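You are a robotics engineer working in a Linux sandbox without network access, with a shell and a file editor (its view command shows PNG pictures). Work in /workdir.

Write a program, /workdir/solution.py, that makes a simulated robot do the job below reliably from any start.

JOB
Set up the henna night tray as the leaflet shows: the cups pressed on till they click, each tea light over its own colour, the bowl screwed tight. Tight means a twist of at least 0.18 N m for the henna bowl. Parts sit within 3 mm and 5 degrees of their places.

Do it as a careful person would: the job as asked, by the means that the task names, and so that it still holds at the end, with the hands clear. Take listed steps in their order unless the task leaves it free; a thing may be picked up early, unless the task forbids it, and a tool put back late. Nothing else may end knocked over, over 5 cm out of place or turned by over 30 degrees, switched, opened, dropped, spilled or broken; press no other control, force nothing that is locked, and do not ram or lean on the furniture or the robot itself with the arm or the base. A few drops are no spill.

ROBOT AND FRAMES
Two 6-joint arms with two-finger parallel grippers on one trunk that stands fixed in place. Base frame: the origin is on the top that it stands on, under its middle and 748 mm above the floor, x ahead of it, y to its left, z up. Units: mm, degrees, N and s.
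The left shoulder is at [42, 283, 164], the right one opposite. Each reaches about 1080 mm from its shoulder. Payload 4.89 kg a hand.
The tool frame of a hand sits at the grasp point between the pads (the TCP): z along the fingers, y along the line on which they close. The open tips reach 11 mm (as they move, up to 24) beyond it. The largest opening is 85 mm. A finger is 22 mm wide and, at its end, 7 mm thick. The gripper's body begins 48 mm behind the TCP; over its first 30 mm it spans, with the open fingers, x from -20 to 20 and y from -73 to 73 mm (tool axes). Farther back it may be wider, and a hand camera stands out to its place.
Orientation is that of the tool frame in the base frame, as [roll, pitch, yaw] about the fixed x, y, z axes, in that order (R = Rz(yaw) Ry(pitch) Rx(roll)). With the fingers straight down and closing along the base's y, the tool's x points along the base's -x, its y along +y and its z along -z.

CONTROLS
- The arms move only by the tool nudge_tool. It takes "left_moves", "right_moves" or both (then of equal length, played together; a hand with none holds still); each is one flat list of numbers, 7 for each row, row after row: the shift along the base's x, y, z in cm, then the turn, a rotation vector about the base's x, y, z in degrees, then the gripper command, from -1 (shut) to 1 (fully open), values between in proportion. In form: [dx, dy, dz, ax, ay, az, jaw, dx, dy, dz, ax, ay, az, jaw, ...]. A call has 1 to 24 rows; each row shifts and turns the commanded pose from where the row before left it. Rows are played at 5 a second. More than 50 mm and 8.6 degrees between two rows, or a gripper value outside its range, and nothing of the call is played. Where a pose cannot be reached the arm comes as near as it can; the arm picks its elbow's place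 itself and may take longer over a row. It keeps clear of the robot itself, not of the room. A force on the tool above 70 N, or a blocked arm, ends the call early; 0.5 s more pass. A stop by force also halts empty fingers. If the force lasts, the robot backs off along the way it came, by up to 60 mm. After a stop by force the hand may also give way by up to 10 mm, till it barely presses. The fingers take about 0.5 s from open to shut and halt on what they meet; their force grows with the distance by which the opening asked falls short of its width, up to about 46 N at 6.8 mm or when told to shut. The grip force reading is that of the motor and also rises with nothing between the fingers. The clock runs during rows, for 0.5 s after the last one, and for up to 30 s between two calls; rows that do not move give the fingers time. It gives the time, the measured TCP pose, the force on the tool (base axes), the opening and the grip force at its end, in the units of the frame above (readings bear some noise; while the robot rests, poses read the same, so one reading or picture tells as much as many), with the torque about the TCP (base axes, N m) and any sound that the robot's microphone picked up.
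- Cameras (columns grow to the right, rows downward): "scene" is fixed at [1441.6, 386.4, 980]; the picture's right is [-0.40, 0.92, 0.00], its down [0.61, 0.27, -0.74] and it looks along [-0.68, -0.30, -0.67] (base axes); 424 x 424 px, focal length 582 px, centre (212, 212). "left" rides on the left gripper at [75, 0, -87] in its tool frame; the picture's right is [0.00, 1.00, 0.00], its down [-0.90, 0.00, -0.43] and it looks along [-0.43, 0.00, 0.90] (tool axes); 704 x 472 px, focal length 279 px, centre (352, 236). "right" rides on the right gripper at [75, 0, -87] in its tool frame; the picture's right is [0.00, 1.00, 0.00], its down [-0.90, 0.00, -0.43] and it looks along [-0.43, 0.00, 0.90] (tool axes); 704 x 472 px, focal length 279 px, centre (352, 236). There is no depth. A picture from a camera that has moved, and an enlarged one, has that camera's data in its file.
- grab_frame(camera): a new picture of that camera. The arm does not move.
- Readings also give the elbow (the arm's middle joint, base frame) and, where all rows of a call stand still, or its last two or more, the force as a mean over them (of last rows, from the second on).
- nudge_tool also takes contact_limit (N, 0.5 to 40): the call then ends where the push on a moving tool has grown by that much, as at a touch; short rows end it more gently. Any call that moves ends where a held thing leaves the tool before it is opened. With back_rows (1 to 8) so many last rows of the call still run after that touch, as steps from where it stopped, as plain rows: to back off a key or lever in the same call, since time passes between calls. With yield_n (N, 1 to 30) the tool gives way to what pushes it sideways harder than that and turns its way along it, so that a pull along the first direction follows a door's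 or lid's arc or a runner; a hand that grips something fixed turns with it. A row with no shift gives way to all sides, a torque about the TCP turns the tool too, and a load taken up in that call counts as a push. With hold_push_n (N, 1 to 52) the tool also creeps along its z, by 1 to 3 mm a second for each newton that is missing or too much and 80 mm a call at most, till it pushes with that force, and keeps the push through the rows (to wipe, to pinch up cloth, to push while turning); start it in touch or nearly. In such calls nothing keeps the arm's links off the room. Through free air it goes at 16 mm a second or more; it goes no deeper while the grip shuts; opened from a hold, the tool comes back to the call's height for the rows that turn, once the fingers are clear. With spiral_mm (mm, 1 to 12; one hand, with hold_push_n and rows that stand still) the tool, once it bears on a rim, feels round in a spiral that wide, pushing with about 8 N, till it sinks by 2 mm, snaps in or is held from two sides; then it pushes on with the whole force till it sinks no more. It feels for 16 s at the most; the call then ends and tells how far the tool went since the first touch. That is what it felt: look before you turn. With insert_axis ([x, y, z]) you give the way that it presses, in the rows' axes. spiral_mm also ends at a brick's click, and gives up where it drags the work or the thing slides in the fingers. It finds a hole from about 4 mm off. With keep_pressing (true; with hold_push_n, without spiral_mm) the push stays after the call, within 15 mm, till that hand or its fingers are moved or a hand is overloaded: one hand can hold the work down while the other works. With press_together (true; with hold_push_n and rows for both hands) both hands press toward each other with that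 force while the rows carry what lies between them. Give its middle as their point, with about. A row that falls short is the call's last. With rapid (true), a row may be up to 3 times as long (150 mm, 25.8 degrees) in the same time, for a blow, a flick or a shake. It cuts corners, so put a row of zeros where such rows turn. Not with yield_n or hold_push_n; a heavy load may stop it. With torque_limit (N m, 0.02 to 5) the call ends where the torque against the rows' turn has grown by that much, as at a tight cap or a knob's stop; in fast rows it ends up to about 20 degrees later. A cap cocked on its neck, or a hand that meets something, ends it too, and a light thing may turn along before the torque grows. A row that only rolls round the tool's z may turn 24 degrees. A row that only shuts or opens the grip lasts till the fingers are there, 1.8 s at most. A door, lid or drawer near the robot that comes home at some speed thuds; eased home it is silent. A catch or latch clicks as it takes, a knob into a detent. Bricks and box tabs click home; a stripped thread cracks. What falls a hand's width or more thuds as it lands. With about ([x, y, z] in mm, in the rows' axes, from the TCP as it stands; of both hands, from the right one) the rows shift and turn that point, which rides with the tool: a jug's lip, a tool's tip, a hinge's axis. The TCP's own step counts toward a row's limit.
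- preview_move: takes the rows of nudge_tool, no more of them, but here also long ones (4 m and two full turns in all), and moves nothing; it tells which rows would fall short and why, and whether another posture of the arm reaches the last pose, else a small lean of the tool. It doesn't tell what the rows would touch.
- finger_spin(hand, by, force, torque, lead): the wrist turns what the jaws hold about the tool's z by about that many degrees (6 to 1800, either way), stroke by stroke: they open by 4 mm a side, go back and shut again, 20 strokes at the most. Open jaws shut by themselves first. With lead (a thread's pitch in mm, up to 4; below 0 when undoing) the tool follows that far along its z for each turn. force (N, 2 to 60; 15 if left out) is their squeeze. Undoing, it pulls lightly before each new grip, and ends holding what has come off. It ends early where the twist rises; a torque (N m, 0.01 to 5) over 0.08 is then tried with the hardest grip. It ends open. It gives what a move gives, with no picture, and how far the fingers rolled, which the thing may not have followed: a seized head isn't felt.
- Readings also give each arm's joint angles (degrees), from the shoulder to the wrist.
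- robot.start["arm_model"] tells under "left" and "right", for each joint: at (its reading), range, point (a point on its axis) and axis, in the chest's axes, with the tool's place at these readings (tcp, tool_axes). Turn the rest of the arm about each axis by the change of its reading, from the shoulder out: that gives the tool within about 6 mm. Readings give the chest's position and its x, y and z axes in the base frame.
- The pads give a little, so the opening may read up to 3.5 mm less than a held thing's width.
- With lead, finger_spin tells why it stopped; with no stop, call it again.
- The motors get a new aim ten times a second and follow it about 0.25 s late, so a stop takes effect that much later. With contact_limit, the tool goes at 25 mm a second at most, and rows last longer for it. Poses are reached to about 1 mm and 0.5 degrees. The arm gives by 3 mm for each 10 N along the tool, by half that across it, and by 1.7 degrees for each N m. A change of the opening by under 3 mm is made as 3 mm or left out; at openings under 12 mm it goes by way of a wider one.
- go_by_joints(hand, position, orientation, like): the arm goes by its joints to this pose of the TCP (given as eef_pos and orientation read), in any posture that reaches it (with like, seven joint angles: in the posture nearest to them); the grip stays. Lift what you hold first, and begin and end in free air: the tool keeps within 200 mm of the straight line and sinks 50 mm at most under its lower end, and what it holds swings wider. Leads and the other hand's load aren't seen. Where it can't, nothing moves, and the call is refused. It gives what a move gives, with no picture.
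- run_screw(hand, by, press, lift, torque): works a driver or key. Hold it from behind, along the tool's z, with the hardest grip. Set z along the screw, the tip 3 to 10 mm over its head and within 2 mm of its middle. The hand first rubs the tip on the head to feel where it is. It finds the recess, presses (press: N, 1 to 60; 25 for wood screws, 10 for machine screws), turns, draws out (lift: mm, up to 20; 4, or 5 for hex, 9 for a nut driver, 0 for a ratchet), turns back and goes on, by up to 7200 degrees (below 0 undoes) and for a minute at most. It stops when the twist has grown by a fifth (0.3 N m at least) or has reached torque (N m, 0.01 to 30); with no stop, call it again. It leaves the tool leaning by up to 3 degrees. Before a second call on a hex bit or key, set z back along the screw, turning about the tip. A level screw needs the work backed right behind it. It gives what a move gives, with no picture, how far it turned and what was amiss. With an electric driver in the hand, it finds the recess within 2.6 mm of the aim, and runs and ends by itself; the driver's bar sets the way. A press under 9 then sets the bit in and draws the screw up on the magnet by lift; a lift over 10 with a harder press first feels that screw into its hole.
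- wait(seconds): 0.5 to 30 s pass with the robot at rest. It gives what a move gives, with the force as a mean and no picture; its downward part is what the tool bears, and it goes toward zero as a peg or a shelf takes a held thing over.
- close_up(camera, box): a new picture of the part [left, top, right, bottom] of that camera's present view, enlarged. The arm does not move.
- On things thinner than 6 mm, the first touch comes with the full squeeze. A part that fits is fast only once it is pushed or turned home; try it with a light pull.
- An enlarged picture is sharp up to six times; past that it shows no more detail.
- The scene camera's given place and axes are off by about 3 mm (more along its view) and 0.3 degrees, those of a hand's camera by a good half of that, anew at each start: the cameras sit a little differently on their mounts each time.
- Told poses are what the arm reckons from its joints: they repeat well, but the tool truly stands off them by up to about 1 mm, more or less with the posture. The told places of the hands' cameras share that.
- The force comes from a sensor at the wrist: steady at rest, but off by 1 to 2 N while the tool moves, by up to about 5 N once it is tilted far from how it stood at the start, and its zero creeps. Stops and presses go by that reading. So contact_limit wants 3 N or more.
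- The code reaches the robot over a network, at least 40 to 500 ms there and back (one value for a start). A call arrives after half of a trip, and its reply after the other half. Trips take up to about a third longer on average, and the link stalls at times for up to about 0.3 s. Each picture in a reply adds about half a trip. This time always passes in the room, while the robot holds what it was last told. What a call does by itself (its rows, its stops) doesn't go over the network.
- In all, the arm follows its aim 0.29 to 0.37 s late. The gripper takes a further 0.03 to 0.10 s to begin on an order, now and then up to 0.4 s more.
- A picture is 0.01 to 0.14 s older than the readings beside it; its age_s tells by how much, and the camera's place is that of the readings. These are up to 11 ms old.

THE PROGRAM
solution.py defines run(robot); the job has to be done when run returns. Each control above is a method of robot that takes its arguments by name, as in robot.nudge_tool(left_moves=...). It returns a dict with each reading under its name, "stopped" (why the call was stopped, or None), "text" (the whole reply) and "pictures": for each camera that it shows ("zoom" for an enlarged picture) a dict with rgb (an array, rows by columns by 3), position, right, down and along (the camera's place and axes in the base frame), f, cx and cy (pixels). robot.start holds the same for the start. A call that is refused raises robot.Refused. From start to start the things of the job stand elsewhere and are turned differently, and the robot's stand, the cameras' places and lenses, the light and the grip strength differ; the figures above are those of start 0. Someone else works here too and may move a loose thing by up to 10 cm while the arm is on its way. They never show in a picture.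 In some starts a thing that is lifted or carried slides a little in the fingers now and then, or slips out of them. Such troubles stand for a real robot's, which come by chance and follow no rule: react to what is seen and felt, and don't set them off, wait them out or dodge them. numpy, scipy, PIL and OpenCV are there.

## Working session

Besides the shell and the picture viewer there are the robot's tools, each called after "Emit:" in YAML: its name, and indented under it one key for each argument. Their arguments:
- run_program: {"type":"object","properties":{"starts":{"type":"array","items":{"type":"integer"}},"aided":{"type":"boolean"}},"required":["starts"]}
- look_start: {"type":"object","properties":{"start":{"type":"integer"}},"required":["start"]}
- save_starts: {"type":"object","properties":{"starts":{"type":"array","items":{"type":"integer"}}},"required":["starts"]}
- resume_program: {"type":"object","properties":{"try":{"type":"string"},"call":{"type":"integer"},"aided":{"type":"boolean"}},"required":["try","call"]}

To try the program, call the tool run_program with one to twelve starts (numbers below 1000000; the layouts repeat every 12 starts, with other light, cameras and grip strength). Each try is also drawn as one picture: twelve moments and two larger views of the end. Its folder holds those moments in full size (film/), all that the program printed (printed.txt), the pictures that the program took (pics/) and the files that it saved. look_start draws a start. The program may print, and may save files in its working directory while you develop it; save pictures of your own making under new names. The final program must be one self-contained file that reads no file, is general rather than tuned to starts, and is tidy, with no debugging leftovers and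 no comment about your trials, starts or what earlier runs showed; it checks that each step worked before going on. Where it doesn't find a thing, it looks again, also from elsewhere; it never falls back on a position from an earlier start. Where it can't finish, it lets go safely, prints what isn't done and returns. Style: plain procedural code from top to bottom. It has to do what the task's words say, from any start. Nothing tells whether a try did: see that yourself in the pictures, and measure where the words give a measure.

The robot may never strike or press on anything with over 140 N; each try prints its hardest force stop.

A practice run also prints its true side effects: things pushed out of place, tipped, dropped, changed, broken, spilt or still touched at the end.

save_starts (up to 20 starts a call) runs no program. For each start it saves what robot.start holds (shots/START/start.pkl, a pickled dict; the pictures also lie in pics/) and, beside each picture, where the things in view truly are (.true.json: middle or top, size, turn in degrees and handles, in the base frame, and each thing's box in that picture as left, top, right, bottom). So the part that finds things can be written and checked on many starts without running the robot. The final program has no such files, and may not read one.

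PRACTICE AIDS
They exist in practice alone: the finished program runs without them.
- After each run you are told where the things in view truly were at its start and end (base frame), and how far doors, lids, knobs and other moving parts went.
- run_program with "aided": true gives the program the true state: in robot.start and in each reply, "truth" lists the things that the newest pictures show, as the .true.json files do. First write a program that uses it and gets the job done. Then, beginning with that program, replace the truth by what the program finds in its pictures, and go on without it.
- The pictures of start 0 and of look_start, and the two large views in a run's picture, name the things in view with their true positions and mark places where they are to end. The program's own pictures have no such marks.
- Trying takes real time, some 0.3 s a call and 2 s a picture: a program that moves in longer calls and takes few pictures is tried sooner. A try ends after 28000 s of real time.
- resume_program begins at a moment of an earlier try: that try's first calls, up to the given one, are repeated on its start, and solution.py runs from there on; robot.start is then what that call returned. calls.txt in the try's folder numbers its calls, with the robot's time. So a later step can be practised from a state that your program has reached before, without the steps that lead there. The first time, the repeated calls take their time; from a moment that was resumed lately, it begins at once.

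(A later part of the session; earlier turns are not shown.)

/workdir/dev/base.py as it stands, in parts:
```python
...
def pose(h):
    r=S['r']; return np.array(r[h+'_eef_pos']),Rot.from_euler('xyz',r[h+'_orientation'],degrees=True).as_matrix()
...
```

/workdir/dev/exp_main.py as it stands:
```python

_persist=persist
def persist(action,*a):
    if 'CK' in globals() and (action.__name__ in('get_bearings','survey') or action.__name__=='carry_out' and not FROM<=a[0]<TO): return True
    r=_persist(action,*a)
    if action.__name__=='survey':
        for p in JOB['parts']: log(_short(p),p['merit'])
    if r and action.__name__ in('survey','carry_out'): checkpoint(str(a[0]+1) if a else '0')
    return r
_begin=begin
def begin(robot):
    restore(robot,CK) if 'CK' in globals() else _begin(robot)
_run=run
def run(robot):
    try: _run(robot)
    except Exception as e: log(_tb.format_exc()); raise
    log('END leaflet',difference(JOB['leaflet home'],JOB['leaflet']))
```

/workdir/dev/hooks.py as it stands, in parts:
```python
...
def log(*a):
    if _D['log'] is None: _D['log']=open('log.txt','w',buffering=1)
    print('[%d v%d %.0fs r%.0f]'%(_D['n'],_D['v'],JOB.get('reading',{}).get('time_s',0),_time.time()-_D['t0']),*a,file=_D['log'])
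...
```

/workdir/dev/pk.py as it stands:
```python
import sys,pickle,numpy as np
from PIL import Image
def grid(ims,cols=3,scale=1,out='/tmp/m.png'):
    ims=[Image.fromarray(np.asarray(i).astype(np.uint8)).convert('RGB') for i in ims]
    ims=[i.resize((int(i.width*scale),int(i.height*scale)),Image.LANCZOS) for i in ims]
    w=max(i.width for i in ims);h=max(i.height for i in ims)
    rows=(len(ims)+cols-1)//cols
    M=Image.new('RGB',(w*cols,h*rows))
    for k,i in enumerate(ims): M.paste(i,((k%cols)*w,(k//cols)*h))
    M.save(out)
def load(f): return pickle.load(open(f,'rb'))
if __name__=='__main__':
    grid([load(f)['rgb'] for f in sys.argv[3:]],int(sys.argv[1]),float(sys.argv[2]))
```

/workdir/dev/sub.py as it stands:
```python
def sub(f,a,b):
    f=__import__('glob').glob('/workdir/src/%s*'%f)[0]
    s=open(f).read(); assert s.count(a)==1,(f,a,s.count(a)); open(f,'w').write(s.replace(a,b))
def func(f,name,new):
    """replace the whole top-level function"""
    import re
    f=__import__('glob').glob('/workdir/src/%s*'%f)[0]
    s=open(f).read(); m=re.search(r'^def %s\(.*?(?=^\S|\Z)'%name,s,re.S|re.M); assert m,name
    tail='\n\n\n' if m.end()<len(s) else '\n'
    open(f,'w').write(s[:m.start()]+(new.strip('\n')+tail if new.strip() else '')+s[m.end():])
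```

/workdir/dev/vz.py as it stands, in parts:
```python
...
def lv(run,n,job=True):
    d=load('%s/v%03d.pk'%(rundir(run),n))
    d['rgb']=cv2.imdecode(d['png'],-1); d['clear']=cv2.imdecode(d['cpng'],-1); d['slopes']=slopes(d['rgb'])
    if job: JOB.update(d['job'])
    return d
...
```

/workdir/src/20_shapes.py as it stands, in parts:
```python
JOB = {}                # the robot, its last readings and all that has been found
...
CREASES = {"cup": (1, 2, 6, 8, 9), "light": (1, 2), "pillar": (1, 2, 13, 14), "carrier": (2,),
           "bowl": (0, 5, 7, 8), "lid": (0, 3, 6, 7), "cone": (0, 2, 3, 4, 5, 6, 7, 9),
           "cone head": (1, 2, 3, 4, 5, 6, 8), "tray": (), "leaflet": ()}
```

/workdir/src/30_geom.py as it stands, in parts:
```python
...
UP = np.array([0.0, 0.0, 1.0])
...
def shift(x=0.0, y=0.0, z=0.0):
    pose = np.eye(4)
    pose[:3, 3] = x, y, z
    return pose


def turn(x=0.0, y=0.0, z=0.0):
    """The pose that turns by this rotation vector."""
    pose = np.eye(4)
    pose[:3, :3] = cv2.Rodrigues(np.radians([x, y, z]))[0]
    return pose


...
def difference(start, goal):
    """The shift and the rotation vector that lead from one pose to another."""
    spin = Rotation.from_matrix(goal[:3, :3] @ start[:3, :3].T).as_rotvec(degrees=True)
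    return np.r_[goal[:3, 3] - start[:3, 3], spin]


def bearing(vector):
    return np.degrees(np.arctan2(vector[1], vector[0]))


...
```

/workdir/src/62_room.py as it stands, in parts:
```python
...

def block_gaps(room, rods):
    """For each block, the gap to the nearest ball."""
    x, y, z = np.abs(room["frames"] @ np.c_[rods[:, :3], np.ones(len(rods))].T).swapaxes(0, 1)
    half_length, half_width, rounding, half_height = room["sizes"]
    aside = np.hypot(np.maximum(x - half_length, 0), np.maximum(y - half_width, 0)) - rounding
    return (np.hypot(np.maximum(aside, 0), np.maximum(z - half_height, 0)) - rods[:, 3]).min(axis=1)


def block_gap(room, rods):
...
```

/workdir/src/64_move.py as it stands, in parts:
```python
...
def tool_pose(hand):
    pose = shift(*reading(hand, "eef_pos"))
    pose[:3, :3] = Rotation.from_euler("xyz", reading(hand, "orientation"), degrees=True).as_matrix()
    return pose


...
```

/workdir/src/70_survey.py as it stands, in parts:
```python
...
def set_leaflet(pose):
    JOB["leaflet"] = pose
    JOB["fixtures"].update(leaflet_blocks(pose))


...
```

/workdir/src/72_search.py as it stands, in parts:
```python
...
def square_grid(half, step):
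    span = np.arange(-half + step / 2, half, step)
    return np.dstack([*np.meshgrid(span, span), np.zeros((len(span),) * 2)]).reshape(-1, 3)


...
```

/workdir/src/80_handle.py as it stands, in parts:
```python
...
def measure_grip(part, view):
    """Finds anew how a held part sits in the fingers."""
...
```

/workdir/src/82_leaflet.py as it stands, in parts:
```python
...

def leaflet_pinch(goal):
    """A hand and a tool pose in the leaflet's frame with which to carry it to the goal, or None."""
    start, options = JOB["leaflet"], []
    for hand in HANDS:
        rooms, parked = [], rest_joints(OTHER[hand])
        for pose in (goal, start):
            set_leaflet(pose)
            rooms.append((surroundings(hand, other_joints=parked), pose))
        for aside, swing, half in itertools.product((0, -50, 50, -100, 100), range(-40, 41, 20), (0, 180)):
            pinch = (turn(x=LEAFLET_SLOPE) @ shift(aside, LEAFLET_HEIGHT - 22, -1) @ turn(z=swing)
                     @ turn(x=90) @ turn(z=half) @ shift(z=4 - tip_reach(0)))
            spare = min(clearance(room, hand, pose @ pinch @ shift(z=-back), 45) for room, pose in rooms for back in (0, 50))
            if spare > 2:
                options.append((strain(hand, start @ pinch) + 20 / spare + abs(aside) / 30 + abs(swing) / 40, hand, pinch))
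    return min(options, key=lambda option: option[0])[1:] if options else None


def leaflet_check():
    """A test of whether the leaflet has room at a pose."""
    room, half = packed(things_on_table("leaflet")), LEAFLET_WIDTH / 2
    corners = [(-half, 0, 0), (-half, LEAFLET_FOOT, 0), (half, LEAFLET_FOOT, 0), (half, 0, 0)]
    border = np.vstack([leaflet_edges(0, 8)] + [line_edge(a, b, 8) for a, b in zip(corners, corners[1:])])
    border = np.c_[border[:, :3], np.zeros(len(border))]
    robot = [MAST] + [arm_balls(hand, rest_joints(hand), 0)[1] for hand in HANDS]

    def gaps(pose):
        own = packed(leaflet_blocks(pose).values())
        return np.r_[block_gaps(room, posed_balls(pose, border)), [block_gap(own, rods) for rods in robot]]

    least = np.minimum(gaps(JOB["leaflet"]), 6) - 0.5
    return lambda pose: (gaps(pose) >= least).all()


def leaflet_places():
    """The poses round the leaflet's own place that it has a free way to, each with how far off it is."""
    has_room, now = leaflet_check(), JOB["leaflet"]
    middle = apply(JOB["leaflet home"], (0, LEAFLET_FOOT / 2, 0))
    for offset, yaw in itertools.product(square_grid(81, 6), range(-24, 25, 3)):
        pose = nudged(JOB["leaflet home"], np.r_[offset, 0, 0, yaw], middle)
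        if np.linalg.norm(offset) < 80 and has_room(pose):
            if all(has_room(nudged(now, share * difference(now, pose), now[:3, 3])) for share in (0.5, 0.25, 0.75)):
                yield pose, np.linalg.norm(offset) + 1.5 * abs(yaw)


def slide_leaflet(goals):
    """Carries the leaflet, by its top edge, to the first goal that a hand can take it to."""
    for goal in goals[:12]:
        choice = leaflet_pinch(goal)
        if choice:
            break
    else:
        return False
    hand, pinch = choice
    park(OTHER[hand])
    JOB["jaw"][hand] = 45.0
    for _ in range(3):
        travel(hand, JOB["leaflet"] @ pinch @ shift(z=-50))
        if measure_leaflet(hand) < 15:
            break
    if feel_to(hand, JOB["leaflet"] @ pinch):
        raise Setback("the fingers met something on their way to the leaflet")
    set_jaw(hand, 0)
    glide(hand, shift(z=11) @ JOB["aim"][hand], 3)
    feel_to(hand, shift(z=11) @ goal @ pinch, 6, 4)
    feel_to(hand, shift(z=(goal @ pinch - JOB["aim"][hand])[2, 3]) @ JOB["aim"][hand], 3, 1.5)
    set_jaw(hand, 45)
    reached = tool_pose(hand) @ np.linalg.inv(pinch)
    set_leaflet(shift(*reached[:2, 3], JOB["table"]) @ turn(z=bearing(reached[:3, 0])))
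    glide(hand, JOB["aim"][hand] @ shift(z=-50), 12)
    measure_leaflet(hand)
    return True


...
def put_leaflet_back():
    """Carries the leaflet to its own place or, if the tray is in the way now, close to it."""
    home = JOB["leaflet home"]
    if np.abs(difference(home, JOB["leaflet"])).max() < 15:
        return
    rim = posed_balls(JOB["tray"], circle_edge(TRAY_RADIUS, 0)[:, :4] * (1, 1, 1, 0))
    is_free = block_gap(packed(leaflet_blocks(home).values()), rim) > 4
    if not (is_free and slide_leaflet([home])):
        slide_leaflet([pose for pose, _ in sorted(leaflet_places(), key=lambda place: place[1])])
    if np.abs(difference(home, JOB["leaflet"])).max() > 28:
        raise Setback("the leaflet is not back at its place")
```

View /tmp/m.png

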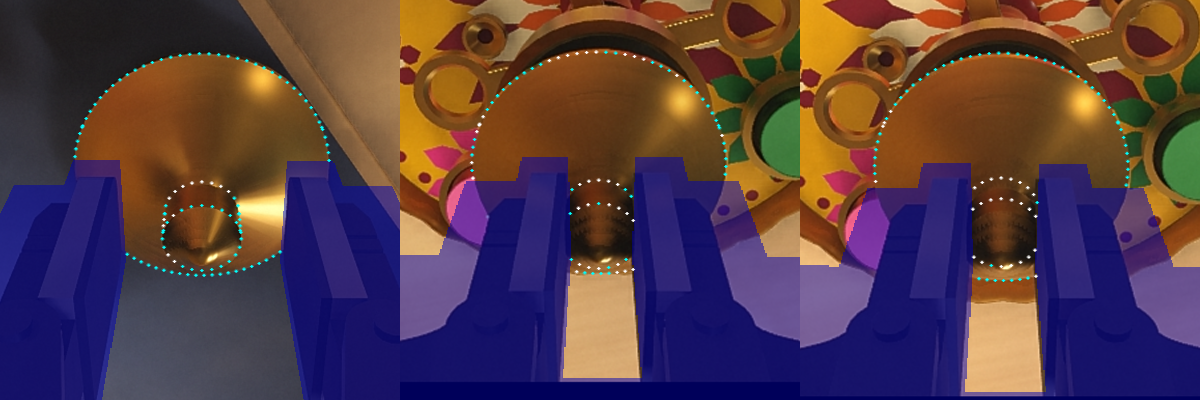

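```bash
cd /workdir && cat > /tmp/e.py <<'E'
from sub import *
sub('20','"lid": (0, 3, 6, 7)','"lid": (0, 3)')
func('62','block_gaps','''def block_gaps(room, rods):
    """For each block, the gap to the nearest ball; a centre inside counts by its depth from the side."""
    x, y, z = np.abs(room["frames"] @ np.c_[rods[:, :3], np.ones(len(rods))].T).swapaxes(0, 1)
    half_length, half_width, rounding, half_height = room["sizes"]
    x, y, z = x - half_length, y - half_width, z - half_height
    aside = np.where((x > 0) & (y > 0), np.hypot(x, y), np.maximum(x, y)) - rounding
    return (np.where(z > 0, np.hypot(np.maximum(aside, 0), z), aside) - rods[:, 3]).min(axis=1)
''')
sub('82','''    border = np.c_[border[:, :3], np.zeros(len(border))]''','''    border = np.c_[border[:, :3] + 3 * UP, np.zeros(len(border))]''')
sub('82','''    least = np.minimum(gaps(JOB["leaflet"]), 6) - 0.5''','''    least = np.minimum(gaps(on_table(JOB["leaflet"])), 8) - 0.5''')
sub('82','''    has_room, now = leaflet_check(), JOB["leaflet"]''','''    has_room, now = leaflet_check(), on_table(JOB["leaflet"])''')
sub('82','square_grid(81, 6), range(-24, 25, 3)','square_grid(130.5, 9), range(-24, 25, 4)')
sub('82','< 80 and','< 130 and')
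sub('82','''    reached = tool_pose(hand) @ np.linalg.inv(pinch)
    set_leaflet(shift(*reached[:2, 3], JOB["table"]) @ turn(z=bearing(reached[:3, 0])))
''','''    set_leaflet(on_table(tool_pose(hand) @ np.linalg.inv(pinch)))
''')
sub('82','''def leaflet_pinch(''','''def on_table(pose):
    """The nearest pose that stands level on the table."""
    return shift(*pose[:2, 3], JOB["table"]) @ turn(z=bearing(pose[:3, 0]))


def leaflet_pinch(''')
sub('82','''    if np.abs(difference(home, JOB["leaflet"])).max() < 15:''','''    if np.abs(difference(home, JOB["leaflet"])).max() < 10:''')
E
./py /tmp/e.py; cat > /tmp/a.py <<'E'
from vz import *
import re
for d in sorted(glob.glob('runs/02[0-2]*')):
    r=(int(d[5:8]),d.split('start')[1]); m=re.search(r'measure_grip \(<lid.*?, v(\d+)\)',open(d+'/log.txt').read())
    if m:
        v=lv(r,int(m[1])); p=[p for p in JOB['parts'] if p['kind']=='lid'][0]; g=p['grip']; measure_grip(p,v); print(r[1],difference(g,p['grip']).round(1),round(JOB['borne'],2))
E
./py /tmp/a.py; ./mk dev/hooks.py dev/exp_main.py; ./plan
```

```text
29 [ 0.7 -1.2 -0.2  0.2 -1.4  0. ] 0.9
33 [ 0.6 -0.8  0.3  0.  -0.   0. ] 0.82
34 [ 0.4 -0.8 -0.   0.3 -1.4 -0. ] 0.88
27 [ 0.8  1.2 -0.2 -0.  -0.   0. ] 0.82
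38 [ 0.7 -0.2  0.3  0.  -0.   0. ] 0.77
40 [ 0.3  0.5 -0.  -0.2 -1.4  0. ] 0.78
47 [ 0.3 -0.8  0.3  0.3 -1.5  0. ] 0.88
50 [ 0.4 -0.1  0.  -0.  -0.  -0. ] 0.78
54 [ 0.9 -0.1 -0.3  0.2 -1.2 -0. ] 0.75
56 [ 1.1  0.1 -0.3  0.   0.   0. ] 0.87
67 [ 0.5 -0.2  0.2  0.  -0.   0. ] 0.82
68 [ 0.2 -0.9 -0.3  0.1 -1.6  0. ] 0.93
1988 solution.py
0 26s ll ll ll ll pi:r(12>[597. 287.]) rr bo:r(24>[694. 197.]) rl ll l co:r(12>None)
1 28s ck ll rl rr rr LEAF l [36. -9. -4.] ll LEAF r [ 27. -63. -20.] lr ll ll LEAF r [0. 0. 0.]
14 30s ck rl l LEAF r [27. 36.  8.] rr rr li:l(12>[ 715. -163.]) l pi:r(12>[116. 246.]) rr bo:r(24>[166. 267.]) rr rr rr LEAF r [0. 0. 0.]
4 31s ck ll cu:l(12>[ 106. -231.]) ll ll l li:l(12>[ 213. -327.]) l LEAF l [-0.  0. 12.] ll LEAF l [ 45. -18.   4.] bo:l(48>[701. 204.]) ll ll ll LEAF l [0. 0. 0.]
5 19s ck ll l cu:l(60>[  53. -237.]) slow7 ll ll ll lr ll ll l
6 30s ck ll rr rr rr LEAF l [  9. -18. -12.] ll LEAF l [-9.  0.  0.] bo:r(48>[472. 339.]) high206 rr lr r co:r(12>None)
7 29s ck rl l cu:l(24>[ 114. -238.]) ll ll li:l(24>[ 213. -326.]) l pi:r(12>[562. 301.]) rr bo:r(12>[668. 239.]) rl rr co:r(12>None) high337 co:r(12>None)
8 28s ck ll cu:l(24>[  70. -206.]) ll ll l li:r(36>[ 186. -294.]) slow7 lr l LEAF l [ 18. -27.   0.] ll ll ll LEAF l [0. 0. 0.]
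21 19s ck rl ll ll l li:l(36>[ 171. -281.]) ll l LEAF l [18. -9. -4.] ll ll ll LEAF l [0. 0. 0.]
10 24s ck ll LEAF l [18. 27.  0.] rr rr rr ll lr ll ll LEAF r [0. 0. 0.]
11 45s ck cu:l(12>[ 454. -266.]) rr cu:l(12>[ 568. -319.]) l cu:l(24>[ 526. -330.]) ll rr li:l(12>[ 706. -201.]) lr r bo:r(12>[149. 246.]) rr rr rr
15 18s ck ll lr rl rr ll LEAF r [ 9. -9. -4.] lr rl ll LEAF r [0. 0. 0.]
```

```bash
cd /workdir && for x in "56 77" "67 82" "50 172" "68 187"; do set -- $x; echo "-- $1"; ./lg 22 $1 $(($2-6)) $(($2+12)) 400 | grep -E 'put_down|!!' | cut -c1-90;  awk -v a=$2 '{n=substr($1,2)+0} n>=a-3&&n<=a+12&&/> pick/' runs/022_start$1/log.txt | cut -c1-90; done; ./lg 22 50 346 353 150 | grep -v '>\|choose'; ./lg 22 54 286 289 150 | grep -v '>\|choose'
```

```text
-- 56
[77 v28] !! measure Setback(the cup is no longer where it was) 
[89 v33] > put_down (cup,[211.8,-320.3,2.2] t0.0/0 y15.0)
[75 v27 179s r373] > pick (<cup  loose [88.2, -273.1, 2.8] t0.1/5 y-0.0>, left, [7.7, -0.0
[83 v31 197s r394] > pick (<cup  loose [144.2, -296.9, 3.0] t0.1/121 y0.0>, left, [7.7, -0
-- 67
[82 v28] !! measure Setback(the cup is no longer where it was) 
[80 v27 206s r403] > pick (<cup  loose [50.7, -189.7, 1.1] t0.1/-26 y-0.0>, left, [0.0, -0
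[88 v31 221s r423] > pick (<cup  loose [114.6, -191.0, 1.8] t0.2/166 y-0.0>, left, [-0.0, 
-- 50
[172 v51] !! measure Setback(the light is no longer where it was) 
[170 v50 411s r792] > pick (<light pink loose [589.3, -202.5, 0.8] t0.0/-152 y0.0>, right,
[178 v54 426s r810] > pick (<light pink loose [608.9, -291.1, 0.7] t0.0/110 y-0.0>, right,
-- 68
[187 v52] !! measure Setback(the light is no longer where it was) 
[194 v55 402s r658] > pick (<light green loose [274.9, -266.8, 0.0] t0.0/-171 y0.0>, left,
[346 v95] SEAT cone [ 0.11 -1.23  2.34] 0.8618613241945705 0.7953216374269005
[346 v95] CHECKPOINT 14 call 346
[347 v95]  r 15  [80.1,129.5,163.9] [178.8,0.7,150.1] F [-0.5,-0.1,0.2] Mz 0.0 w 40.9 0.1 
[349 v96]  r 10 {cl: 5.0} [80.4,130.0,118.7] [-180.0,0.3,150.0] F [0.2,-0.2,0.8] Mz 0.02 w 40.9 0.1 
[351 v97]  r 1  [80.4,130.1,119.1] [-179.9,0.3,150.0] F [-0.2,-0.5,3.3] Mz 0.03 w 22.4 20.6 
[352 v97]  r 7  [80.2,129.5,187.0] [179.9,0.2,150.1] F [0.2,-0.2,0.5] Mz -0.02 w 19.3 0.0 [row 7 (right hand): the held thing left the tool; the comma
[352 v97] !! pick Setback(the part is not in the fingers) 
[353 v97]  r 10 {cl: 15} [80.0,129.3,231.6] [-180.0,0.3,150.1] F [0.3,0.0,0.0] Mz 0.01 w 19.3 0.1 
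[287 v79]  r 1  [637.7,-136.2,54.5] [179.9,0.2,-164.9] F [-0.6,0.2,1.2] Mz 0.0 w 14.8 41.1 
[288 v79]  r 2  [637.5,-136.4,68.3] [179.9,0.1,-164.9] F [-0.6,-0.3,-0.1] Mz -0.02 w 13.6 1.9 
[289 v79]  r 17  [637.5,-136.3,75.3] [179.9,0.1,-164.9] F [0.1,-0.6,0.4] Mz -0.02 w 0.0 33.8 [row 1 (right hand): the held thing left the tool; the co
[289 v79] !! line_up Setback(the right hand did not arrive (row 1 (right hand): the held thing left the tool; the commanded pose is now the measured o
```

```bash
cd /workdir && wc -l src/*.py && ls && cat mk && cat dev/exp_main.py
```

```text
   17 src/10_head.py
   36 src/20_shapes.py
   65 src/30_geom.py
  109 src/40_outline.py
  128 src/50_vision.py
   56 src/60_arm.py
  121 src/62_room.py
  200 src/64_move.py
   60 src/66_look.py
  215 src/70_survey.py
  210 src/72_search.py
  273 src/80_handle.py
  132 src/82_leaflet.py
  224 src/85_assemble.py
   67 src/90_run.py
 1913 total
dev
lg
mk
mont.py
par
pics
plan
py
rs
runs
shots
sm
solution.py
src
start0
tr.py
tt
#!/bin/bash
cd /workdir; cat src/*.py "$@" > solution.py; python3 -c "import ast;ast.parse(open('solution.py').read())" && python3 -c "import solution" && wc -l solution.py

_persist=persist
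def persist(action,*a):
    if 'CK' in globals() and (action.__name__ in('get_bearings','survey') or action.__name__=='carry_out' and not FROM<=a[0]<TO): return True
    r=_persist(action,*a)
    if action.__name__=='survey':
        for p in JOB['parts']: log(_short(p),p['merit'])
    if r and action.__name__ in('survey','carry_out'): checkpoint(str(a[0]+1) if a else '0')
    return r
_begin=begin
def begin(robot):
    restore(robot,CK) if 'CK' in globals() else _begin(robot)
_run=run
def run(robot):
    try: _run(robot)
    except Exception as e: log(_tb.format_exc()); raise
    log('END leaflet',difference(JOB['leaflet home'],JOB['leaflet']))
```

```bash
cd /workdir && cat src/80_handle.py src/82_leaflet.py
```

```text
# ---------------------------------------------------------------- picking up and putting down

# For each kind: its width where it is held, the height of the hold, how far the finger
# tips go past that, and the opening that is asked for.
HOLDS = {"cup": (48.5, 19, 6, 0), "light": (38, 11.5, 3.5, 34), "pillar": (33, 60, 9, 0),
         "carrier": (28, 12, 5.5, 0), "bowl": (55, 31, 7, 0), "lid": (15, 28, 4.5, 0), "cone": (23, 103, 8, 19.5)}
PLAY = 18               # by this much the open fingers are wider than the part


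def grip_for(kind, yaw, lean=0):
    """A part's pose in the tool's frame, when the tool leans from its axis about the line of closing."""
    width, height, depth, _ = HOLDS[kind]
    return np.linalg.inv(pointing_down((0, 0, height), yaw) @ turn(y=lean) @ shift(z=depth - tip_reach(width)))


def spare_room(room, hand, kind, pose, grip, rises=(0, 45)):
    """The least clearance of the hand at a part with this pose, shut and open, and above it."""
    tool, width = pose @ np.linalg.inv(grip), HOLDS[kind][0]
    spare = clearance(room, hand, tool, width)
    if spare < 0:
        return spare
    return min(spare, *(clearance(room, hand, shift(z=rise) @ tool, width + PLAY) for rise in rises))


def rooms_round(part):
    return {hand: surroundings(hand, part, rest_joints(OTHER[hand])) for hand in HANDS}


def strain(hand, tool):
    """A measure of how awkward this pose is for the arm."""
    pan, _, bend, _, _, roll = joints_for(hand, tool)
    return abs(bend - 100) / 30 + abs(pan - 20) / 90 + (roll / 170) ** 4 + abs(roll - joints_now(hand)[5]) / 400


def best_seat(room, hand, kind, place, grip):
    """The best turn of a place about its axis for a part in this grip: (cost, turned place)."""
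    options = [(np.inf, place)]
    for yaw in range(0, 360, 90 if kind == "carrier" else 15):
        pose = JOB["tray"] @ place @ turn(z=yaw)
        spare = spare_room(room, hand, kind, pose @ shift(z=7), grip, (0, ENTRY[kind] + 30))
        if spare > 0:
            tool = pose @ np.linalg.inv(grip)
            outward = unit((tool @ HAND_CAMERA - pose)[:2, 3]) @ unit((pose - JOB["tray"])[:2, 3])
            sight = {"cone": 8 * (1 - outward), "cup": outward ** 2, "light": outward ** 2}.get(kind, 0)
            options.append((strain(hand, tool) + 4 / (1 + spare) + sight, place @ turn(z=yaw)))
    return min(options, key=lambda option: option[0])


def grasps_for(part, most=135):
    """The hands, grips and leans with which a part can be taken, the best first."""
    kind, rooms = part["kind"], rooms_round(part)
    rises = (0, 45, 75) if shape_of(kind, part["pose"]) == "cone head" else (0, 45)
    yaws = range(0, 360, 45 if kind == "carrier" else 15)      # the carrier's hub has flats
    for lean in range(0, most + 1, 12):
        options = []
        for hand, yaw, side in itertools.product(HANDS, yaws, (1, -1) if lean else (1,)):
            grip = grip_for(kind, yaw, side * lean)
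            spare = spare_room(rooms[hand], hand, kind, part["pose"], grip, rises)
            if spare > 0:
                tool = part["pose"] @ np.linalg.inv(grip)
                cost = strain(hand, tool) + 8 / (1 + spare) + 5 * abs(tool[2, 1]) - tool[2, 0]
                options.append((cost + 3 * (kind == "carrier" and yaw % 90 > 0), hand, grip))
        for _, hand, grip in sorted(options, key=lambda option: option[0]):
            yield hand, grip, lean


def distinct(kind, grasps):
    """Of grasps that differ only by the turn of a round part, the first."""
    seen = set()
    for hand, grip, lean in grasps:
        if kind == "carrier" or (hand, lean, grip[0, 2] > 0.01) not in seen:
            seen.add((hand, lean, grip[0, 2] > 0.01))
            yield hand, grip, lean


def direct_grasp(part, place):
    """A hand and a grip with which the part can go straight to its place, or None."""
    kind, rooms = part["kind"], rooms_round(part)
    return next(((hand, grip) for hand, grip, _ in distinct(kind, grasps_for(part, 60 if kind == "cone" else 0))
                 if best_seat(rooms[hand], hand, kind, place, grip)[0] < np.inf), None)


def free_spots(part):
    """Spots on the mats with room for this part, the nearest first."""
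    room = surroundings("left", part)
    reach = {"carrier": 67, "cone": 60}.get(part["kind"], MODELS[part["kind"]]["radius"])
    spots = [apply(pose, spot + (0, 0, MAT / 2)) for pose, half_length, half_width, _, _ in JOB["mats"]
             for spot in square_grid(150, 12) if abs(spot[0]) < half_length - 35 and abs(spot[1]) < half_width - 35]
    probe = np.vstack([circle_edge(radius, 12, spacing=10)[:, :3] for radius in np.arange(reach + 6, 0, -14)])
    spots = [spot for spot in spots if block_gap(room, np.c_[spot + probe, np.full(len(probe), 11)]) > 0]
    return sorted(spots, key=lambda spot: apart(spot, part["pose"][:3, 3]))


def landings(part, hand, grip, tilt):
    """The poses at this tilt in which a part in this grip can be put down, the nearest first."""
    kind, room, spots = part["kind"], rooms_round(part)[hand], free_spots(part)
    for spot in spots[::1 + len(spots) // 40]:
        poses = [shift(*spot) @ turn(z=yaw) @ resting_pose(kind, tilt) @ turn(z=half - bearing(grip[1]))
                 for yaw in range(0, 360, 30) for half in ((90, -90) if tilt else (0,))]
        spares = [spare_room(room, hand, kind, pose, grip) for pose in poses]
        options = [(strain(hand, pose @ np.linalg.inv(grip)) + 4 / spare, pose)
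                   for pose, spare in zip(poses, spares) if spare > 0]
        yield from [pose for _, pose in sorted(options, key=lambda option: option[0])[:6 if tilt else 1]]


def interim_pose(part, place, hand, grip, lean):
    """Where a part in this grip can be put down so that it is easier to take, or None."""
    now = part["pose"]
    for tilt in (0, *(tilt for tilt in RESTING[part["kind"]] if 30 < tilt < min(tilt_of(now) + 10, 100))):
        for pose in landings(part, hand, grip, tilt):
            part["pose"] = pose
            better = next(grasps_for(part, min(lean - 12, 48)), None) if tilt else direct_grasp(part, place)
            part["pose"] = now
            if better:
                return pose
    return None


def choose_grasp(part, place):
    """A hand and a grip for the part, and a pose to put it down at first if that grip won't do."""
    direct = direct_grasp(part, place) or make_room(part) and direct_grasp(part, place)
    if direct:
        return *direct, None
    for hand, grip, lean in distinct(part["kind"], grasps_for(part)):
        interim = interim_pose(part, place, hand, grip, lean)
        if interim is not None:
            return hand, grip, interim
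    raise Setback(f"the {part['kind']} cannot be taken where it lies")


def ground_near(point):
    """The height of the tray's floor, a mat or the table, whichever the point is likely to be on."""
    grounds = (FLOOR,) if apart(point, JOB["tray"][:3, 3]) < TRAY_RADIUS else (0, MAT)
    return JOB["table"] + min(grounds, key=lambda ground: abs(JOB["table"] + ground - point[2]))


def measure(part, hand):
    """Finds a loose part's pose anew from close by; gives how far that lies from the old one."""
    kind, before = part["kind"], part["pose"]
    shape = shape_of(kind, before)
    hold = apply(before, (0, 0, HOLDS[kind][1]))
    view = look(hand, hold, {"carrier": 75, "cone": 90}.get(shape, 48))
    rough = [before] + [pose for _, pose in likely_poses(kind, [shift(-hold[0], -hold[1]) @ before], [view], hold, 45, part)[:3]]
    pose, borne = max((settle(kind, pose, [view]) for pose in rough if apart(pose[:3, 3], before[:3, 3]) < 22), key=lambda result: result[1])
    slack, ground = (2, 2, 1, 1, 1, 3), ground_near(pose[:3, 3])
    if tilt_of(pose) < 4 and abs(pose[2, 3] - ground) < 4 and kind != "cone":
        pose, slack = shift(*pose[:2, 3], ground) @ turn(z=bearing(pose[:3, 0])), ON_TABLE
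    pose, borne = fit(shape, pose, [view], slack, (1.5, 1, 0.7, 0.5, 0.5))
    JOB["borne"] = borne
    if borne < 0.45 or part["colour"] and colour_share(kind, pose, [view], part["colour"]) < 0.2:
        forget(part)
        raise Setback(f"the {kind} is no longer where it was")
    part["pose"] = pose
    return np.linalg.norm(apply(pose, (0, 0, HOLDS[kind][1])) - hold)


def feel_to(hand, goal, force=5.0, step=5.0):
    """Moves the tool gently toward the goal; tells whether it touched something on the way."""
    stopped = glide(hand, goal, step, contact_limit=force)["stopped"]
    check_hold(hand)
    return bool(stopped)


def has_lost(hand):
    """Whether the fingers' opening tells that their part is gone; it is then taken as missing."""
    part = held_by(hand)
    if part is None:
        return False
    width, _, _, asked = HOLDS[part["kind"]]
    if max(width - 4, asked + 1) < reading(hand, "width") < width + 4:
        return False
    part["pose"] = tool_pose(hand) @ part["grip"]
    forget(part)
    return True


def check_hold(hand):
    if has_lost(hand):
        raise Setback("the part is not in the fingers")


def pick(part, hand, grip):
    """Takes a part up, looking at it from above and again with the fingers round it."""
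    kind = part["kind"]
    park(OTHER[hand])
    JOB["jaw"][hand] = HOLDS[kind][0] + PLAY
    for _ in range(3):
        travel(hand, shift(z=45) @ part["pose"] @ np.linalg.inv(grip))
        if measure(part, hand) < 4:
            break
    for _ in range(3):
        if feel_to(hand, part["pose"] @ np.linalg.inv(grip)):
            JOB["barred"][hand].append(part["pose"] @ np.linalg.inv(grip))
            raise Setback(f"the fingers met something on their way to the {kind}")
        if measure(part, hand) < 1.2:
            break
    part.update(state="held", hand=hand, grip=np.linalg.inv(tool_pose(hand)) @ part["pose"])
    set_jaw(hand, HOLDS[kind][3])
    check_hold(hand)
    stands_in = tilt_of(part["pose"]) < 20 and (kind == "cone" or apart(part["pose"][:3, 3], JOB["tray"][:3, 3]) < 10)
    glide(hand, shift(z=max(14, stands_in * (ENTRY[kind] + 5))) @ JOB["aim"][hand], 12)
    check_hold(hand)


def let_go(hand, state, rise=40):
    """Opens the fingers and lifts them off the part."""
    part = held_by(hand)
    part.update(state=state, pose=tool_pose(hand) @ part["grip"])
    set_jaw(hand, HOLDS[part["kind"]][0] + PLAY)
    glide(hand, shift(z=rise) @ JOB["aim"][hand], 12)


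def fit_closely(kind, start, view):
    """A fit from a pose close by; a short part's tilt is changed only if that is clearly better."""
    level = fit(kind, start, [view], (2, 2, 2, 1e-3, 1e-3, 3), CLOSE)
    free = fit(kind, start, [view], (2, 2, 2, 2, 2, 3), CLOSE)
    return free if kind.startswith("cone") or free[1] > level[1] + 0.1 else level


def measure_grip(part, view):
    """Finds anew how a held part sits in the fingers."""
    kind, tool = part["kind"], tool_pose(part["hand"])
    pose, best = tool @ part["grip"], (None, 0.0)
    hold = apply(pose, (0, 0, HOLDS[kind][1]))
    for slide, sink, swing in sorted(itertools.product((0, 3, -3, 6, -6), (0, 3, -3, 6), (0, 5, -5, 12, -12)), key=np.linalg.norm):
        start = nudged(pose, np.r_[tool[:3, :3] @ (slide, 0, sink), swing * tool[:3, 1]], hold)
        best = max(best, fit_closely(kind, start, view), key=lambda result: result[1])
        if best[1] > 0.7:
            break
    JOB["borne"] = best[1]
    if best[1] < 0.4:
        raise Setback(f"the {kind} is not seen well in the fingers")
    part["grip"] = np.linalg.inv(tool) @ best[0]


def put_down(part, pose):
    """Sets a held part down on a mat."""
    hand = part["hand"]
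    travel(hand, shift(z=25) @ pose @ np.linalg.inv(part["grip"]))
    if not feel_to(hand, shift(z=5) @ pose @ np.linalg.inv(part["grip"]), 4):
        feel_to(hand, shift(z=-6) @ pose @ np.linalg.inv(part["grip"]), 3, 1.5)
    let_go(hand, "loose")


def set_aside(part):
    """Puts a held part down on the nearest free spot, as upright as its grip allows."""
    for tilt in (0, *(tilt for tilt in RESTING[part["kind"]] if tilt > 30)):
        for pose in landings(part, part["hand"], part["grip"], tilt):
            put_down(part, pose)
            return
    raise Setback(f"no room to put the {part['kind']} down")


def fetch(kind, colour, place):
    """Gets a part of this kind into a hand, in a grip in which it can go to its place."""
    if not any(map(held_by, HANDS)):
        seek(kind)
    for _ in range(4):
        parts = [part for part in JOB["parts"] if part["kind"] == kind and colour in (None, part["colour"]) and part["state"] != "set"]
        if not parts:
            raise Setback(f"no {kind} was found")
        goal = (JOB["tray"] @ place)[:3, 3]
        part = min(parts, key=lambda part: (part["state"] != "held", apart(part["pose"][:3, 3], goal)))
        if part["state"] == "held":
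            return part
        hand, grip, interim = choose_grasp(part, place)
        pick(part, hand, grip)
        if interim is None:
            return part
        put_down(part, interim)
    raise Setback(f"no good grip on the {kind} was found")


# ---------------------------------------------------------------- making room
# The leaflet may stand so close to a shoulder that the arm cannot reach its parts.

def on_table(pose):
    """The nearest pose that stands level on the table."""
    return shift(*pose[:2, 3], JOB["table"]) @ turn(z=bearing(pose[:3, 0]))


def leaflet_pinch(goal):
    """A hand and a tool pose in the leaflet's frame with which to carry it to the goal, or None."""
    start, options = JOB["leaflet"], []
    for hand in HANDS:
        rooms, parked = [], rest_joints(OTHER[hand])
        for pose in (goal, start):
            set_leaflet(pose)
            rooms.append((surroundings(hand, other_joints=parked), pose))
        for aside, swing, half in itertools.product((0, -50, 50, -100, 100), range(-40, 41, 20), (0, 180)):
            pinch = (turn(x=LEAFLET_SLOPE) @ shift(aside, LEAFLET_HEIGHT - 22, -1) @ turn(z=swing)
                     @ turn(x=90) @ turn(z=half) @ shift(z=4 - tip_reach(0)))
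            spare = min(clearance(room, hand, pose @ pinch @ shift(z=-back), 45) for room, pose in rooms for back in (0, 50))
            if spare > 2:
                options.append((strain(hand, start @ pinch) + 20 / spare + abs(aside) / 30 + abs(swing) / 40, hand, pinch))
    return min(options, key=lambda option: option[0])[1:] if options else None


def leaflet_check():
    """A test of whether the leaflet has room at a pose."""
    room, half = packed(things_on_table("leaflet")), LEAFLET_WIDTH / 2
    corners = [(-half, 0, 0), (-half, LEAFLET_FOOT, 0), (half, LEAFLET_FOOT, 0), (half, 0, 0)]
    border = np.vstack([leaflet_edges(0, 8)] + [line_edge(a, b, 8) for a, b in zip(corners, corners[1:])])
    border = np.c_[border[:, :3] + 3 * UP, np.zeros(len(border))]
    robot = [MAST] + [arm_balls(hand, rest_joints(hand), 0)[1] for hand in HANDS]

    def gaps(pose):
        own = packed(leaflet_blocks(pose).values())
        return np.r_[block_gaps(room, posed_balls(pose, border)), [block_gap(own, rods) for rods in robot]]

    least = np.minimum(gaps(on_table(JOB["leaflet"])), 8) - 0.5
    return lambda pose: (gaps(pose) >= least).all()


def leaflet_places():
    """The poses round the leaflet's own place that it has a free way to, each with how far off it is."""
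    has_room, now = leaflet_check(), on_table(JOB["leaflet"])
    middle = apply(JOB["leaflet home"], (0, LEAFLET_FOOT / 2, 0))
    for offset, yaw in itertools.product(square_grid(130.5, 9), range(-24, 25, 4)):
        pose = nudged(JOB["leaflet home"], np.r_[offset, 0, 0, yaw], middle)
        if np.linalg.norm(offset) < 130 and has_room(pose):
            if all(has_room(nudged(now, share * difference(now, pose), now[:3, 3])) for share in (0.5, 0.25, 0.75)):
                yield pose, np.linalg.norm(offset) + 1.5 * abs(yaw)


def slide_leaflet(goals):
    """Carries the leaflet, by its top edge, to the first goal that a hand can take it to."""
    for goal in goals[:12]:
        choice = leaflet_pinch(goal)
        if choice:
            break
    else:
        return False
    hand, pinch = choice
    park(OTHER[hand])
    JOB["jaw"][hand] = 45.0
    for _ in range(3):
        travel(hand, JOB["leaflet"] @ pinch @ shift(z=-50))
        if measure_leaflet(hand) < 15:
            break
    if feel_to(hand, JOB["leaflet"] @ pinch):
        raise Setback("the fingers met something on their way to the leaflet")
    set_jaw(hand, 0)
    glide(hand, shift(z=11) @ JOB["aim"][hand], 3)
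    feel_to(hand, shift(z=11) @ goal @ pinch, 6, 4)
    feel_to(hand, shift(z=(goal @ pinch - JOB["aim"][hand])[2, 3]) @ JOB["aim"][hand], 3, 1.5)
    set_jaw(hand, 45)
    set_leaflet(on_table(tool_pose(hand) @ np.linalg.inv(pinch)))
    glide(hand, JOB["aim"][hand] @ shift(z=-50), 12)
    measure_leaflet(hand)
    return True


def measure_leaflet(hand):
    """Finds the leaflet's pose anew; gives how far that lies from the old one."""
    before, views = JOB["leaflet"], [look("scene", apply(JOB["leaflet"], (0, 75, 130)), 330), look(hand)]
    pose, borne = max((fit("leaflet", before, views, slack, (8, 6, 4, 3, 2, 2))
                       for slack in (ON_TABLE, (8, 8, 1, 1, 1, 3))), key=lambda result: result[1])
    JOB["borne"] = borne
    if borne > 0.3:
        set_leaflet(pose)
    else:
        find_leaflet(views)
    return np.abs(apply(JOB["leaflet"] - before, MODELS["leaflet"]["edges"][:, :3])).max()


def make_room(part):
    """Slides the leaflet aside if that gives a better grasp of the part; tells whether it did."""
    def arm_at(part, grasp):
        hand, grip, _ = grasp
        first = joints_for(hand, part["pose"] @ np.linalg.inv(grip))
        last = joints_for(hand, pointing_down(apply(JOB["tray"], (0, 0, 100)), 180))
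        swept = [arm_balls(hand, joints, 85)[1] for joints in np.linspace(first, first if last is None else last, 8)]
        return np.vstack(swept + arm_balls(hand, first, 85)[2:5])

    def cost(pose):
        room = packed(leaflet_blocks(pose).values())
        gaps = np.array([block_gap(room, arm) for arm in wanted + later])
        leans = [grasp[2] + max(12 - spare, 0) for grasp, spare in zip(grasps, gaps) if spare > 3]
        return 3 * min(leans, default=np.inf) + 3 * np.clip(8 - gaps[len(wanted):], 0, 6).sum()

    leaflet, lean = JOB["leaflet"], next(grasps_for(part), (None, None, 108))[2]
    set_leaflet(shift(z=-1000))
    grasps = list(distinct(part["kind"], grasps_for(part, lean - 12)))
    wanted = [arm_at(part, grasp) for grasp in grasps]
    later = [arm_at(other, grasp) for other in JOB["parts"] if other["state"] == "loose"
             for grasp in itertools.islice(grasps_for(other, 0), 1)]
    set_leaflet(leaflet)
    options = [(cost(pose) + far, pose) for pose, far in leaflet_places()] if grasps else []
    return slide_leaflet([pose for price, pose in sorted(options, key=lambda option: option[0]) if price < np.inf])


def put_leaflet_back():
    """Carries the leaflet to its own place or, if the tray is in the way now, close to it."""
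    home = JOB["leaflet home"]
    if np.abs(difference(home, JOB["leaflet"])).max() < 10:
        return
    rim = posed_balls(JOB["tray"], circle_edge(TRAY_RADIUS, 0)[:, :4] * (1, 1, 1, 0))
    is_free = block_gap(packed(leaflet_blocks(home).values()), rim) > 4
    if not (is_free and slide_leaflet([home])):
        slide_leaflet([pose for pose, _ in sorted(leaflet_places(), key=lambda place: place[1])])
    if np.abs(difference(home, JOB["leaflet"])).max() > 28:
        raise Setback("the leaflet is not back at its place")
```

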